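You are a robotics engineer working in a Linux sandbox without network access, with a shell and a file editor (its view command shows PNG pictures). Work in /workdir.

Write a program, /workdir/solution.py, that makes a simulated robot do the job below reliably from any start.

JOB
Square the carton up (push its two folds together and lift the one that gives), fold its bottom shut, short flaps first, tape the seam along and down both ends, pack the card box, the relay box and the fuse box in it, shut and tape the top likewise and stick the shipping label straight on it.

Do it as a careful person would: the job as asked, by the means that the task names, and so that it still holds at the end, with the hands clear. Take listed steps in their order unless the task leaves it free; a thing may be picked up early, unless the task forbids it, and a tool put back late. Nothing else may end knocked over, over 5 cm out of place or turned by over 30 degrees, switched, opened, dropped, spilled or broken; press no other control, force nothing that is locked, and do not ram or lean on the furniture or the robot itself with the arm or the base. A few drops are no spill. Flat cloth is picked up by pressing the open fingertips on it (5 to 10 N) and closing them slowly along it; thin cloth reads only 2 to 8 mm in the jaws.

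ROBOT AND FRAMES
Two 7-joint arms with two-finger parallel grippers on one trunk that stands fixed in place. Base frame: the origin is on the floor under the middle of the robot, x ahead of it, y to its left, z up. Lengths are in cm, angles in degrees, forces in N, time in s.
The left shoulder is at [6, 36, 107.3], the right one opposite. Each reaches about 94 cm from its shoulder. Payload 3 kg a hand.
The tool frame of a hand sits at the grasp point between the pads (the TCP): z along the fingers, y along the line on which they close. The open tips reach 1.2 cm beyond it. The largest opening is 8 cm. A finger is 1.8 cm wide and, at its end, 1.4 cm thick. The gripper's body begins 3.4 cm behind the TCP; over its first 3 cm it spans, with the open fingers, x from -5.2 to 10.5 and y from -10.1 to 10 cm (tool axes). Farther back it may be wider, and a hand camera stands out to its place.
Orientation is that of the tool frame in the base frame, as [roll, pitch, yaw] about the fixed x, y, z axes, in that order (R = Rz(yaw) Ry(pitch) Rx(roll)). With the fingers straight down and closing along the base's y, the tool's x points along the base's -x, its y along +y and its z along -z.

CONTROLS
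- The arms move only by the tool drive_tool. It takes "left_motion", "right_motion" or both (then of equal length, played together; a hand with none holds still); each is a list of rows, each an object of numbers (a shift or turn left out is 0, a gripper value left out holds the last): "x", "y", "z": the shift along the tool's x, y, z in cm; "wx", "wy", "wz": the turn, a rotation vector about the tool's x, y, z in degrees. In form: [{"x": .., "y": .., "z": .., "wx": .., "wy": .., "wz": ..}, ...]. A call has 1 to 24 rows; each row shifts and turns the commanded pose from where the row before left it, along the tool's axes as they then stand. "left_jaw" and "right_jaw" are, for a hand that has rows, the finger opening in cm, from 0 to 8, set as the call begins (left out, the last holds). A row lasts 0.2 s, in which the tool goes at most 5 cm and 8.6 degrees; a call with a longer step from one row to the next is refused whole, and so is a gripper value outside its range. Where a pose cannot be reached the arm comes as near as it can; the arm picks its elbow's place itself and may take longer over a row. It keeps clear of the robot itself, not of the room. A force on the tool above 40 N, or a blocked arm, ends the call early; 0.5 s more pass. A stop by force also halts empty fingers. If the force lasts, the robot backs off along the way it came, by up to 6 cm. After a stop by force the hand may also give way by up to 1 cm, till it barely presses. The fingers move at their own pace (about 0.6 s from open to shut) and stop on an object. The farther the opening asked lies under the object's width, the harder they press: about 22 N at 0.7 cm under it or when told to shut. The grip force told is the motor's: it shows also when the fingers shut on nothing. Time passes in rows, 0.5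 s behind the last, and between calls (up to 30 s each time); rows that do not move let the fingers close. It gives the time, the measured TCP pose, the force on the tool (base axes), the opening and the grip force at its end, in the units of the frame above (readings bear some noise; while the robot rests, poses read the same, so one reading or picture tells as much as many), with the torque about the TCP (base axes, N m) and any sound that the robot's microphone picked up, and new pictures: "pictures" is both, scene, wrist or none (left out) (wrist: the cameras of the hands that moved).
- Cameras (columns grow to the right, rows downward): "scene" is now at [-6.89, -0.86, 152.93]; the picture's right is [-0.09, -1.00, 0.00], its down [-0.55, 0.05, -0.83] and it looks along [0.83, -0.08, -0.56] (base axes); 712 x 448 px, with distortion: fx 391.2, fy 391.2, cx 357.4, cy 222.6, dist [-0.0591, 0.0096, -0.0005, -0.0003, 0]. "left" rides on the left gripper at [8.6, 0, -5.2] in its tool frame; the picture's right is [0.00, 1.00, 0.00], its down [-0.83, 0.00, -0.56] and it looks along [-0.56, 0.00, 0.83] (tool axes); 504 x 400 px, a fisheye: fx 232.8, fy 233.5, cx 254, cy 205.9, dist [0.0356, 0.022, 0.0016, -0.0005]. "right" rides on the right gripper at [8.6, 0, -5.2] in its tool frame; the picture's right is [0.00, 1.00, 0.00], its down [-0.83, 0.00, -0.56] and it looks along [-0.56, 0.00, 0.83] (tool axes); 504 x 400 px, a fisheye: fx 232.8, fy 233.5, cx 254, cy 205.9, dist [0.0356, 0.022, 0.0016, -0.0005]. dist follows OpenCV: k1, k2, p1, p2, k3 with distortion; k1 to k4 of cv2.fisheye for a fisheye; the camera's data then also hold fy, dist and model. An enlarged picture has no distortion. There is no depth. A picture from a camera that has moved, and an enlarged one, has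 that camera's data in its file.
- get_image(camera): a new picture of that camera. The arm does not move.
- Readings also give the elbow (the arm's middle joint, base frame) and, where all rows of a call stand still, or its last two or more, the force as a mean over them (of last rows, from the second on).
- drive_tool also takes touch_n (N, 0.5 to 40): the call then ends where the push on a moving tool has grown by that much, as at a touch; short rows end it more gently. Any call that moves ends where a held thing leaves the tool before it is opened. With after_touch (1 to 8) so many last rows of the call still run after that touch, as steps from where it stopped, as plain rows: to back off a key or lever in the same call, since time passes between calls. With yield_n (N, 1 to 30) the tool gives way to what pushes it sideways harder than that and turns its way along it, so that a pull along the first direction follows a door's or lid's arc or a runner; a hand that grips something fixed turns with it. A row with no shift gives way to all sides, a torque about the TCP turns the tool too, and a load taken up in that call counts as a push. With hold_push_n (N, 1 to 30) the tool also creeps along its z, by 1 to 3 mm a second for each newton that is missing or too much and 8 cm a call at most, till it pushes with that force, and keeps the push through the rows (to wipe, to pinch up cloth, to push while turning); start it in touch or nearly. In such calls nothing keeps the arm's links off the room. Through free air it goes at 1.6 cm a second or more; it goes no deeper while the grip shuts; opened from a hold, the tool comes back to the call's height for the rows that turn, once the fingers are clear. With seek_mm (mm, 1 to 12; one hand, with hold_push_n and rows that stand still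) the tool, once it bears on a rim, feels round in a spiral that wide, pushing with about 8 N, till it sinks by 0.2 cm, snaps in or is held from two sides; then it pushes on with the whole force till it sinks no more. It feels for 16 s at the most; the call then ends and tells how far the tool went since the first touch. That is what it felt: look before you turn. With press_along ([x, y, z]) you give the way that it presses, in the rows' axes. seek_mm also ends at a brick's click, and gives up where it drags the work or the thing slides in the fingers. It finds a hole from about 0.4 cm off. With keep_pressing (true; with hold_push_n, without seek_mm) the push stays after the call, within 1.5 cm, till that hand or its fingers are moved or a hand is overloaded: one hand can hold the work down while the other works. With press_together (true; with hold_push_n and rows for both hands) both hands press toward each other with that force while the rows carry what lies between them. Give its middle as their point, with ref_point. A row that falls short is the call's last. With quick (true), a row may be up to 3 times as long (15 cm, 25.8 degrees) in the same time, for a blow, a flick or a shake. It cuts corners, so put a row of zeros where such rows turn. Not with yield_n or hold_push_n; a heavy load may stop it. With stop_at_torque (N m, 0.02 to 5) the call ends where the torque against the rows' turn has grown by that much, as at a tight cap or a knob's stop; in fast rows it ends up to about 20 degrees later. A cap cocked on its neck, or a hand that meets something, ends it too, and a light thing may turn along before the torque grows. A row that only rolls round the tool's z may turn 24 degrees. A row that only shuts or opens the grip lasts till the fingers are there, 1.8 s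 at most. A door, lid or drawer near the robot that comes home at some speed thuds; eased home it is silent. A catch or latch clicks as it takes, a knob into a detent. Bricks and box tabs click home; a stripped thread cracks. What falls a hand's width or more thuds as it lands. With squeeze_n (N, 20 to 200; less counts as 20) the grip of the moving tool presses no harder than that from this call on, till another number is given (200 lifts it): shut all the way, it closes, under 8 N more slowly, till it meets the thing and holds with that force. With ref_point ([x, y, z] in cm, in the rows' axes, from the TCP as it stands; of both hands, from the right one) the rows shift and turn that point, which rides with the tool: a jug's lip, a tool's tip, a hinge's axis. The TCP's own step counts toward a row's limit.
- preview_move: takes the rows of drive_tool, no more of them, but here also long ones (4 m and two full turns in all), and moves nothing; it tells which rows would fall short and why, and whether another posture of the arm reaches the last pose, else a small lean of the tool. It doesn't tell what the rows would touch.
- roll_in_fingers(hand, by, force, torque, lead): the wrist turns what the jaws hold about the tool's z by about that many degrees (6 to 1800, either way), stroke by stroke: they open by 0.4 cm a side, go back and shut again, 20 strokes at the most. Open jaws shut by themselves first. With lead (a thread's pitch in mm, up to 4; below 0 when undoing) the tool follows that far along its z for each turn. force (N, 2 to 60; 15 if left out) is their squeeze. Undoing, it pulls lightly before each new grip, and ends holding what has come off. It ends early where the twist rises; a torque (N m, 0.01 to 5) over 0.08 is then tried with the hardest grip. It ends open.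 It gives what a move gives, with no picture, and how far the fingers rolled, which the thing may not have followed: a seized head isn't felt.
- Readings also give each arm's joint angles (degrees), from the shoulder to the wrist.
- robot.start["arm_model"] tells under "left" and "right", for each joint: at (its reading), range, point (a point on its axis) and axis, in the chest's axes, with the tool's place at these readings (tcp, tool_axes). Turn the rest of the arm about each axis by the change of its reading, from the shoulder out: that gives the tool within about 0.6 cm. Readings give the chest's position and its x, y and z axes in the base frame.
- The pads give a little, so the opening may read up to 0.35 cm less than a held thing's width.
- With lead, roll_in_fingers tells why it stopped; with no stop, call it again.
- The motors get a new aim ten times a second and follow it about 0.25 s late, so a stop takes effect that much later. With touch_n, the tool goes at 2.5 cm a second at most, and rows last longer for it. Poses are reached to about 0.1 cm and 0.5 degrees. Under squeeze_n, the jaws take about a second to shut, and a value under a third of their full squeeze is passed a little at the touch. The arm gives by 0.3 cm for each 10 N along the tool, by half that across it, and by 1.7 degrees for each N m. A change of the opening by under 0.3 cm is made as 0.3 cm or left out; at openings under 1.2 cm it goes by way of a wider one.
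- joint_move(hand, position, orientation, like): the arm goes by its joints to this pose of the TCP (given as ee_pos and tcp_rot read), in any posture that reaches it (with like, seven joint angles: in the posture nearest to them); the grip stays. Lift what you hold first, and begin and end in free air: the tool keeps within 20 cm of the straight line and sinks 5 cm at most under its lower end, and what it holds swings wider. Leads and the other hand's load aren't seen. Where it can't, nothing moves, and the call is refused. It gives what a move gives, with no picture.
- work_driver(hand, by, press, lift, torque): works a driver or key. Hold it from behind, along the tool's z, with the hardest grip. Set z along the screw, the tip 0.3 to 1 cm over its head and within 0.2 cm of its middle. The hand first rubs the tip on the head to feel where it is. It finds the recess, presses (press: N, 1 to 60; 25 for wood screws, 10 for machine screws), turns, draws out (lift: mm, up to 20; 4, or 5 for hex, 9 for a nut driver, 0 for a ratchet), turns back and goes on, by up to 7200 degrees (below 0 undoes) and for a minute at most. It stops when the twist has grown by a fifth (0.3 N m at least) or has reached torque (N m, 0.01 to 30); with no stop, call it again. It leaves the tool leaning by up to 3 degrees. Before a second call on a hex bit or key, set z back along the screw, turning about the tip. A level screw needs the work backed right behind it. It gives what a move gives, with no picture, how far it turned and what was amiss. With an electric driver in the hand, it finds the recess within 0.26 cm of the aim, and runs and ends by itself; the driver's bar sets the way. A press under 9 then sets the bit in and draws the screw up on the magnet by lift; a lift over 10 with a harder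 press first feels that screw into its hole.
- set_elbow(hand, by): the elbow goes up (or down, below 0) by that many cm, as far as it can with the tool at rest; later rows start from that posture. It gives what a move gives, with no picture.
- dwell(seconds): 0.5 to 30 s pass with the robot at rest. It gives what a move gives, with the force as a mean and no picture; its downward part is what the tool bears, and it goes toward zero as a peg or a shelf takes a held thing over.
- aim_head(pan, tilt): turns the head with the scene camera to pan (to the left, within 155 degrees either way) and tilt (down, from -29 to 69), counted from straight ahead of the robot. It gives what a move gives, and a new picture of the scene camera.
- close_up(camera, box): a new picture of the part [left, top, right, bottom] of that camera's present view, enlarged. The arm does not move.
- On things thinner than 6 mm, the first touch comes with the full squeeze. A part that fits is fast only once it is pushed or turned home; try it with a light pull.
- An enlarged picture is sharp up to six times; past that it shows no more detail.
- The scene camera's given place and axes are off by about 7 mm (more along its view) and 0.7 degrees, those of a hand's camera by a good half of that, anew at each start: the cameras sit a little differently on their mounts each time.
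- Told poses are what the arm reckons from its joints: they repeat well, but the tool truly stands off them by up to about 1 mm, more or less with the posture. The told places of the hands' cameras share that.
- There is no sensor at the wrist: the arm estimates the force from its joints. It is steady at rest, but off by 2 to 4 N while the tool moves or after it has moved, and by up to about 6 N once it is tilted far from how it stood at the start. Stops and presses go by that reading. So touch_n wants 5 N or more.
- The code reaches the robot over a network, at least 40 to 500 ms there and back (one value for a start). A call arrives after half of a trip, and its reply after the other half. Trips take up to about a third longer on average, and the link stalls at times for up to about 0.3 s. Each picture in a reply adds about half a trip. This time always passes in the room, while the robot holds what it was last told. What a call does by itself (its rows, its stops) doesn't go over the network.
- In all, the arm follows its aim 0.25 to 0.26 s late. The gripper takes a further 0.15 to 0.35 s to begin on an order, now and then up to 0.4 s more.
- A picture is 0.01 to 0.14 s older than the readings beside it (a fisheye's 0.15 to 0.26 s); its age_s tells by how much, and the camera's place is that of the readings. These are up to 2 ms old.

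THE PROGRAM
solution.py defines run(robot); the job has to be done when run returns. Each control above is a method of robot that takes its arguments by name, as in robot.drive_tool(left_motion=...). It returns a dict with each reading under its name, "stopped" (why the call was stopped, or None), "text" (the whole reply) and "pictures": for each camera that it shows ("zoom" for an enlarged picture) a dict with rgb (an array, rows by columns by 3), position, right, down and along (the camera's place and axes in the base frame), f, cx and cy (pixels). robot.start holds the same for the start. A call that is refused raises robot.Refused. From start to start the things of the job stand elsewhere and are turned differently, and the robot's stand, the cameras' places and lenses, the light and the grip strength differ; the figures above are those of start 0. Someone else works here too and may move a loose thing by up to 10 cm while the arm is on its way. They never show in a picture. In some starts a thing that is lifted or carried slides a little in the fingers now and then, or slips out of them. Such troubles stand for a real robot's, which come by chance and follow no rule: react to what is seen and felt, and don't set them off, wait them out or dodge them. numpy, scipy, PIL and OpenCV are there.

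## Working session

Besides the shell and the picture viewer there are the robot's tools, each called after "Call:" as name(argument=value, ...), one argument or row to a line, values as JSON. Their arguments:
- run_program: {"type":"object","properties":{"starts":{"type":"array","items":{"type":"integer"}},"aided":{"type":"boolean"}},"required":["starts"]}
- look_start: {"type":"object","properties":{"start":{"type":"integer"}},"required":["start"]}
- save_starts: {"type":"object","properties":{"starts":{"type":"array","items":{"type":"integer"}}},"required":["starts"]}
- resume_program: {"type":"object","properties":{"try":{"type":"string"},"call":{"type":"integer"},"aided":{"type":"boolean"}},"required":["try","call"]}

Start 0 reads:
clock: 0.0
left_ee_pos: [52.92, 13.6, 106.09]
left_tcp_rot: [180.0, 0.0, 179.9]
left_ft_force: [-0.1, 0.1, 0.1]
left_moment: [-0.01, 0.0, 0.0]
left_grip_width: 8.0
left_finger_force: 0.1
left_joint angles: [20.4, -4.1, 5.0, 125.0, 0.4, 59.1, 25.1]
left_elbow: [11.32, 33.3, 139.39]
right_ee_pos: [48.91, -23.29, 108.17]
right_tcp_rot: [180.0, -0.1, 180.0]
right_ft_force: [0.2, 0.3, -0.2]
right_moment: [-0.01, 0.07, -0.03]
right_grip_width: 8.0
right_finger_force: 0.1
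right_joint angles: [7.6, -17.8, 8.3, 136.0, 2.9, 61.7, 14.2]
right_elbow: [4.01, -35.08, 139.89]
chest position: [0.0, -0.01, 107.3]
chest axes: [[1.0, -0.0004, 0.0], [0.0004, 1.0, 0.0], [0.0, 0.0, 1.0]]
head pan, tilt: [-5.2, 33.7]
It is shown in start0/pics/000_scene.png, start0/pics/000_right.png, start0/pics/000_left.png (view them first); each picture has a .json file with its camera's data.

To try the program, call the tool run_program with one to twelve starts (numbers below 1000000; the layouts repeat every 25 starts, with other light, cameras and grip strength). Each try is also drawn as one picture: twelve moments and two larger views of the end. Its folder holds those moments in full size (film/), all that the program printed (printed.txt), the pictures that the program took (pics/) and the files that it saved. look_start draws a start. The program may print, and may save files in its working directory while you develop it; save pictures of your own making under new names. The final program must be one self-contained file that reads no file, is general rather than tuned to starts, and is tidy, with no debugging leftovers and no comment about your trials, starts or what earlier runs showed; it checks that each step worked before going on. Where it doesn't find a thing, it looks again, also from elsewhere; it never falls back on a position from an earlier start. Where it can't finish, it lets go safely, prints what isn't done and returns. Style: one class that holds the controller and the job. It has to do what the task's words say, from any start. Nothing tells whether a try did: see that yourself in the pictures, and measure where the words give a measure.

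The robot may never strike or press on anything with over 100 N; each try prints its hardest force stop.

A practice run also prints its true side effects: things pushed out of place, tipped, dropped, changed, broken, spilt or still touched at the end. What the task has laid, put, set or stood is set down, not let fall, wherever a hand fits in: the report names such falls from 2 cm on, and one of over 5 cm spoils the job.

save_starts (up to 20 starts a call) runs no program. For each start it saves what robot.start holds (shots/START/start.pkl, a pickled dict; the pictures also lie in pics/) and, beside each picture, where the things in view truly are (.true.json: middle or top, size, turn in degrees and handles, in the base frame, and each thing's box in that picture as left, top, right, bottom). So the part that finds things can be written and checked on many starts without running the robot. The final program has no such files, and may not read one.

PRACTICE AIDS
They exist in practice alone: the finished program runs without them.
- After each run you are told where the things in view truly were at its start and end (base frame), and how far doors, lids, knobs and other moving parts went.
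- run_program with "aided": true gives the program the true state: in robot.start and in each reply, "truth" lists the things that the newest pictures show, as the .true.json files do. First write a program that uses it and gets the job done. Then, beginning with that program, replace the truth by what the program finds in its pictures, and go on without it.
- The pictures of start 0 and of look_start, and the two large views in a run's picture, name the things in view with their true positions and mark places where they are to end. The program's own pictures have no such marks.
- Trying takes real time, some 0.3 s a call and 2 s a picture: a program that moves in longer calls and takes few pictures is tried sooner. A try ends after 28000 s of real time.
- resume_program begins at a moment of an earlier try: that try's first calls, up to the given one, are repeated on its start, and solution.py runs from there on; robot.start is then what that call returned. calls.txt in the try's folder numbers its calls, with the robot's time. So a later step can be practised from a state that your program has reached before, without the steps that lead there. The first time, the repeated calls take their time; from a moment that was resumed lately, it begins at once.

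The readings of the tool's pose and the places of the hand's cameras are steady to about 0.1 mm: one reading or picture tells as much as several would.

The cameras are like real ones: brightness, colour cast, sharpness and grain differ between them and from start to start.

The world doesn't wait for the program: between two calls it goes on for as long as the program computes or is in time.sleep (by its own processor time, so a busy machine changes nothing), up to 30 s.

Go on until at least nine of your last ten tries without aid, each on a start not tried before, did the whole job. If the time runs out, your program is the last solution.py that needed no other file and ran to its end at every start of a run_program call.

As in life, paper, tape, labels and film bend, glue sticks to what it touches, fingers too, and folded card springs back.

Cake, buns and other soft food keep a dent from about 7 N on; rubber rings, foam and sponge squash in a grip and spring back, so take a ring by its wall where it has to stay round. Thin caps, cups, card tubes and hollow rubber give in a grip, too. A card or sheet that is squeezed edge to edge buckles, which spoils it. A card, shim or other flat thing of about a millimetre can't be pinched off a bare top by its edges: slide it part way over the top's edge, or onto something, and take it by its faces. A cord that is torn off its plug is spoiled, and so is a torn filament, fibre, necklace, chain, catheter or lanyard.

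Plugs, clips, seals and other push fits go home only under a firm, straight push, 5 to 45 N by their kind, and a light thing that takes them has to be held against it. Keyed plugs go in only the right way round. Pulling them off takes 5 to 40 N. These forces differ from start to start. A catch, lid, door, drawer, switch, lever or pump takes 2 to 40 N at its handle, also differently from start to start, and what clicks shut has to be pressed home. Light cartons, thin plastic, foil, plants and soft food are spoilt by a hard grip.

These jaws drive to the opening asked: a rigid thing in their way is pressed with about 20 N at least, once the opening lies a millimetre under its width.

```bash
cd /workdir; ls -laR . | head -50; nproc; free -g; python3 -c "import cv2, numpy, scipy; print(cv2.__version__, numpy.__version__, scipy.__version__)"; for f in start0/pics/*.json; do echo $f; cat $f; echo; done
```

```text
.:
total 16
drwxr-xr-x  4 agent agent 4096 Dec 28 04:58 .
drwxr-xr-x 22 root  root  4096 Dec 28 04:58 ..
drwxr-xr-x  2 agent agent 4096 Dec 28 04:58 pics
drwxr-xr-x  3 agent agent 4096 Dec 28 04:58 start0

./pics:
total 8
drwxr-xr-x 2 agent agent 4096 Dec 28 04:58 .
drwxr-xr-x 4 agent agent 4096 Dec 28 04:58 ..

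./start0:
total 12
drwxr-xr-x 3 agent agent 4096 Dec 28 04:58 .
drwxr-xr-x 4 agent agent 4096 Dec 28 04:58 ..
drwxr-xr-x 2 agent agent 4096 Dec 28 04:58 pics

./start0/pics:
total 936
drwxr-xr-x 2 agent agent   4096 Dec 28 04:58 .
drwxr-xr-x 3 agent agent   4096 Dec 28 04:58 ..
-rw-r--r-- 1 agent agent    270 Jan  1  1970 000_left.json
-rw-r--r-- 1 agent agent 252212 Jan  1  1970 000_left.png
-rw-r--r-- 1 agent agent    269 Jan  1  1970 000_right.json
-rw-r--r-- 1 agent agent 279639 Jan  1  1970 000_right.png
-rw-r--r-- 1 agent agent    276 Jan  1  1970 000_scene.json
-rw-r--r-- 1 agent agent 401236 Jan  1  1970 000_scene.png
2
               total        used        free      shared  buff/cache   available
Mem:               3           0           3           0           0           3
Swap:              0           0           0
4.12.0 2.3.5 1.16.1
start0/pics/000_left.json
{"position": [44.31, 13.62, 111.36], "right": [0.0015, 1.0, -0.0009], "down": [0.8276, -0.0008, 0.5615], "along": [0.5615, -0.0016, -0.8276], "f": 232.8, "cx": 254.0, "cy": 205.9, "fy": 233.5, "dist": [0.0356, 0.022, 0.0016, -0.0005], "model": "fisheye", "age_s": 0.231}
start0/pics/000_right.json
{"position": [40.26, -23.23, 113.51], "right": [0.0005, 1.0, -0.0009], "down": [0.8286, 0.0001, 0.5598], "along": [0.5598, -0.001, -0.8286], "f": 232.8, "cx": 254.0, "cy": 205.9, "fy": 233.5, "dist": [0.0356, 0.022, 0.0016, -0.0005], "model": "fisheye", "age_s": 0.163}
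start0/pics/000_scene.json
{"position": [-6.89, -0.86, 152.93], "right": [-0.0905, -0.9959, 0.0], "down": [-0.553, 0.0502, -0.8317], "along": [0.8283, -0.0753, -0.5553], "f": 391.2, "cx": 357.4, "cy": 222.6, "fy": 391.2, "dist": [-0.0591, 0.0096, -0.0005, -0.0003, 0], "model": "radial", "age_s": 0.027}
```

View /workdir/start0/pics/000_scene.png

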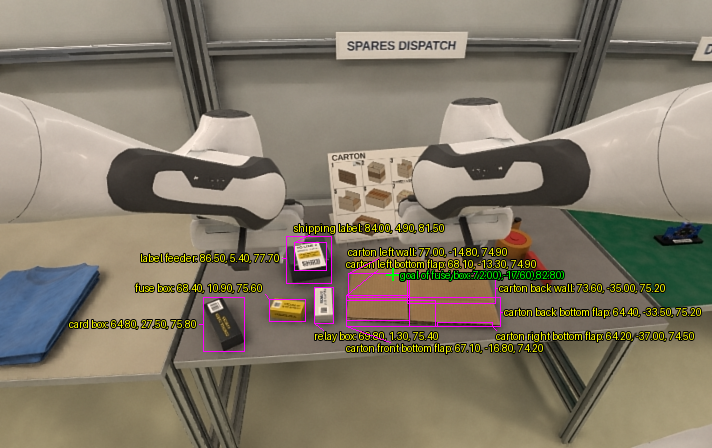

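View /workdir/start0/pics/000_left.png

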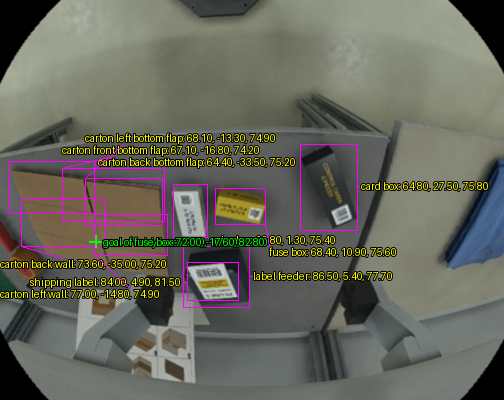

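View /workdir/start0/pics/000_right.png

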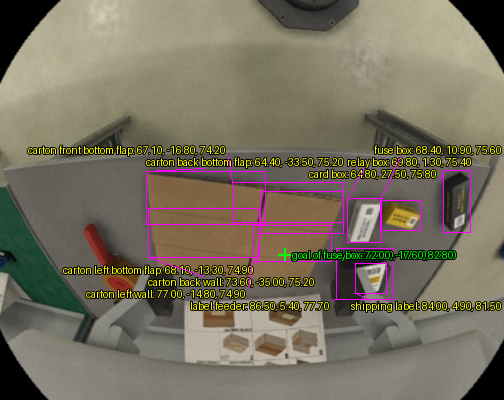

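Call:
save_starts(
  starts=[0,1,2,3,4,5,6,7,8,9,10,11,12,13,14,15,16,17,18,19],
)

```text
shots/0: start.pkl, pics/000_scene.true.json, pics/000_right.true.json, pics/000_left.true.json
shots/1: start.pkl, pics/000_scene.true.json, pics/000_right.true.json, pics/000_left.true.json
shots/2: start.pkl, pics/000_scene.true.json, pics/000_right.true.json, pics/000_left.true.json
shots/3: start.pkl, pics/000_scene.true.json, pics/000_right.true.json, pics/000_left.true.json
shots/4: start.pkl, pics/000_scene.true.json, pics/000_right.true.json, pics/000_left.true.json
shots/5: start.pkl, pics/000_scene.true.json, pics/000_right.true.json, pics/000_left.true.json
shots/6: start.pkl, pics/000_scene.true.json, pics/000_right.true.json, pics/000_left.true.json
shots/7: start.pkl, pics/000_scene.true.json, pics/000_right.true.json, pics/000_left.true.json
shots/8: start.pkl, pics/000_scene.true.json, pics/000_right.true.json, pics/000_left.true.json
shots/9: start.pkl, pics/000_scene.true.json, pics/000_right.true.json, pics/000_left.true.json
shots/10: start.pkl, pics/000_scene.true.json, pics/000_right.true.json, pics/000_left.true.json
shots/11: start.pkl, pics/000_scene.true.json, pics/000_right.true.json, pics/000_left.true.json
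shots/12: start.pkl, pics/000_scene.true.json, pics/000_right.true.json, pics/000_left.true.json
shots/13: start.pkl, pics/000_scene.true.json, pics/000_right.true.json, pics/000_left.true.json
shots/14: start.pkl, pics/000_scene.true.json, pics/000_right.true.json, pics/000_left.true.json
shots/15: start.pkl, pics/000_scene.true.json, pics/000_right.true.json, pics/000_left.true.json
shots/16: start.pkl, pics/000_scene.true.json, pics/000_right.true.json, pics/000_left.true.json
shots/17: start.pkl, pics/000_scene.true.json, pics/000_right.true.json, pics/000_left.true.json
shots/18: start.pkl, pics/000_scene.true.json, pics/000_right.true.json, pics/000_left.true.json
shots/19: start.pkl, pics/000_scene.true.json, pics/000_right.true.json, pics/000_left.true.json
```

```bash
cd /workdir; ls -R shots | head -30; cat shots/0/pics/*scene*.true.json
```

```text
shots:
0
1
10
11
12
13
14
15
16
17
18
19
2
3
4
5
6
7
8
9

shots/0:
pics
start.pkl

shots/0/pics:
000_left.json
000_left.png
000_left.true.json
{"time_s": 0.0, "things": [{"name": "card box", "centre": [64.8, 27.5, 75.8], "size": [15.0, 5.4, 3.6], "yaw": 29.0, "tilt": 0, "foot_top_z": [74.0, 77.6], "box": [203, 297, 244, 351]}, {"name": "carton inside", "top": [72.0, -17.6, 82.8], "size": [22.8, 15.8], "yaw": -99.0}, {"name": "relay box", "centre": [69.8, 1.3, 75.4], "size": [10.5, 4.8, 2.8], "yaw": -180.0, "tilt": 0, "foot_top_z": [74.0, 76.8], "box": [314, 287, 333, 323]}, {"name": "fuse box", "centre": [68.4, 10.9, 75.6], "size": [8.5, 4.2, 3.2], "yaw": 76.0, "tilt": 0, "foot_top_z": [74.0, 77.2], "box": [269, 299, 305, 321]}, {"name": "shipping label", "centre": [84.0, 4.9, 81.5], "size": [7.6, 11.4, 0.0], "yaw": -79.0, "tilt": 0, "foot_top_z": [81.4, 81.6], "box": [294, 242, 326, 270]}, {"name": "carton back bottom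 flap", "centre": [64.4, -33.5, 75.2], "handles": [[60.3, -36.8, 75.2]], "moves": "turns", "axis": [-0.16, -0.99, 0.0], "pivot": [68.6, -34.2, 75.2], "now": 0.0, "shut_open": [90.0, 0.0], "box": [409, 297, 500, 326]}, {"name": "carton front bottom flap", "centre": [67.1, -16.8, 74.2], "handles": [[64.3, -12.3, 74.2]], "moves": "turns", "axis": [0.16, 0.99, 0.0], "pivot": [71.4, -17.5, 74.2], "now": 0.0, "shut_open": [90.0, 0.0], "box": [346, 300, 435, 326]}, {"name": "carton right bottom flap", "centre": [64.2, -37.0, 74.5], "handles": [[61.2, -33.8, 74.4]], "moves": "turns", "axis": [0.16, 0.99, -0.03], "pivot": [68.4, -37.7, 74.5], "now": -0.0, "shut_open": [90.0, 0.0], "box": [437, 322, 492, 326]}, {"name": "carton left bottom flap", "centre": [68.1, -13.3, 74.9], "handles": [[64.2, -15.5, 75.0]], "moves": "turns", "axis": [-0.16, -0.99, 0.03], "pivot": [72.4, -14.1, 74.9], "now": 0.0, "shut_open": [90.0, 0.0], "box": [346, 295, 409, 320]}, {"name": "carton back wall", "centre": [73.6, -35.0, 75.2], "moves": "turns", "axis": [-0.99, 0.16, 0.0], "pivot": [71.7, -46.9, 75.0], "now": 178.0, "shut_open": [90.0, 0.0], "box": [407, 273, 495, 303]}, {"name": "carton left wall", "centre": [77.0, -14.8, 74.9], "moves": "turns", "axis": [-0.99, 0.16, 0.0], "pivot": [75.6, -23.2, 75.0], "now": 2.0, "shut_open": [90.0, 0.0], "box": [348, 273, 409, 297]}, {"name": "label feeder", "centre": [86.5, 5.4, 77.7], "size": [12.0, 11.8, 7.5], "yaw": -79.0, "tilt": 0, "foot_top_z": [74.0, 81.5], "box": [286, 236, 331, 283]}]}
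```

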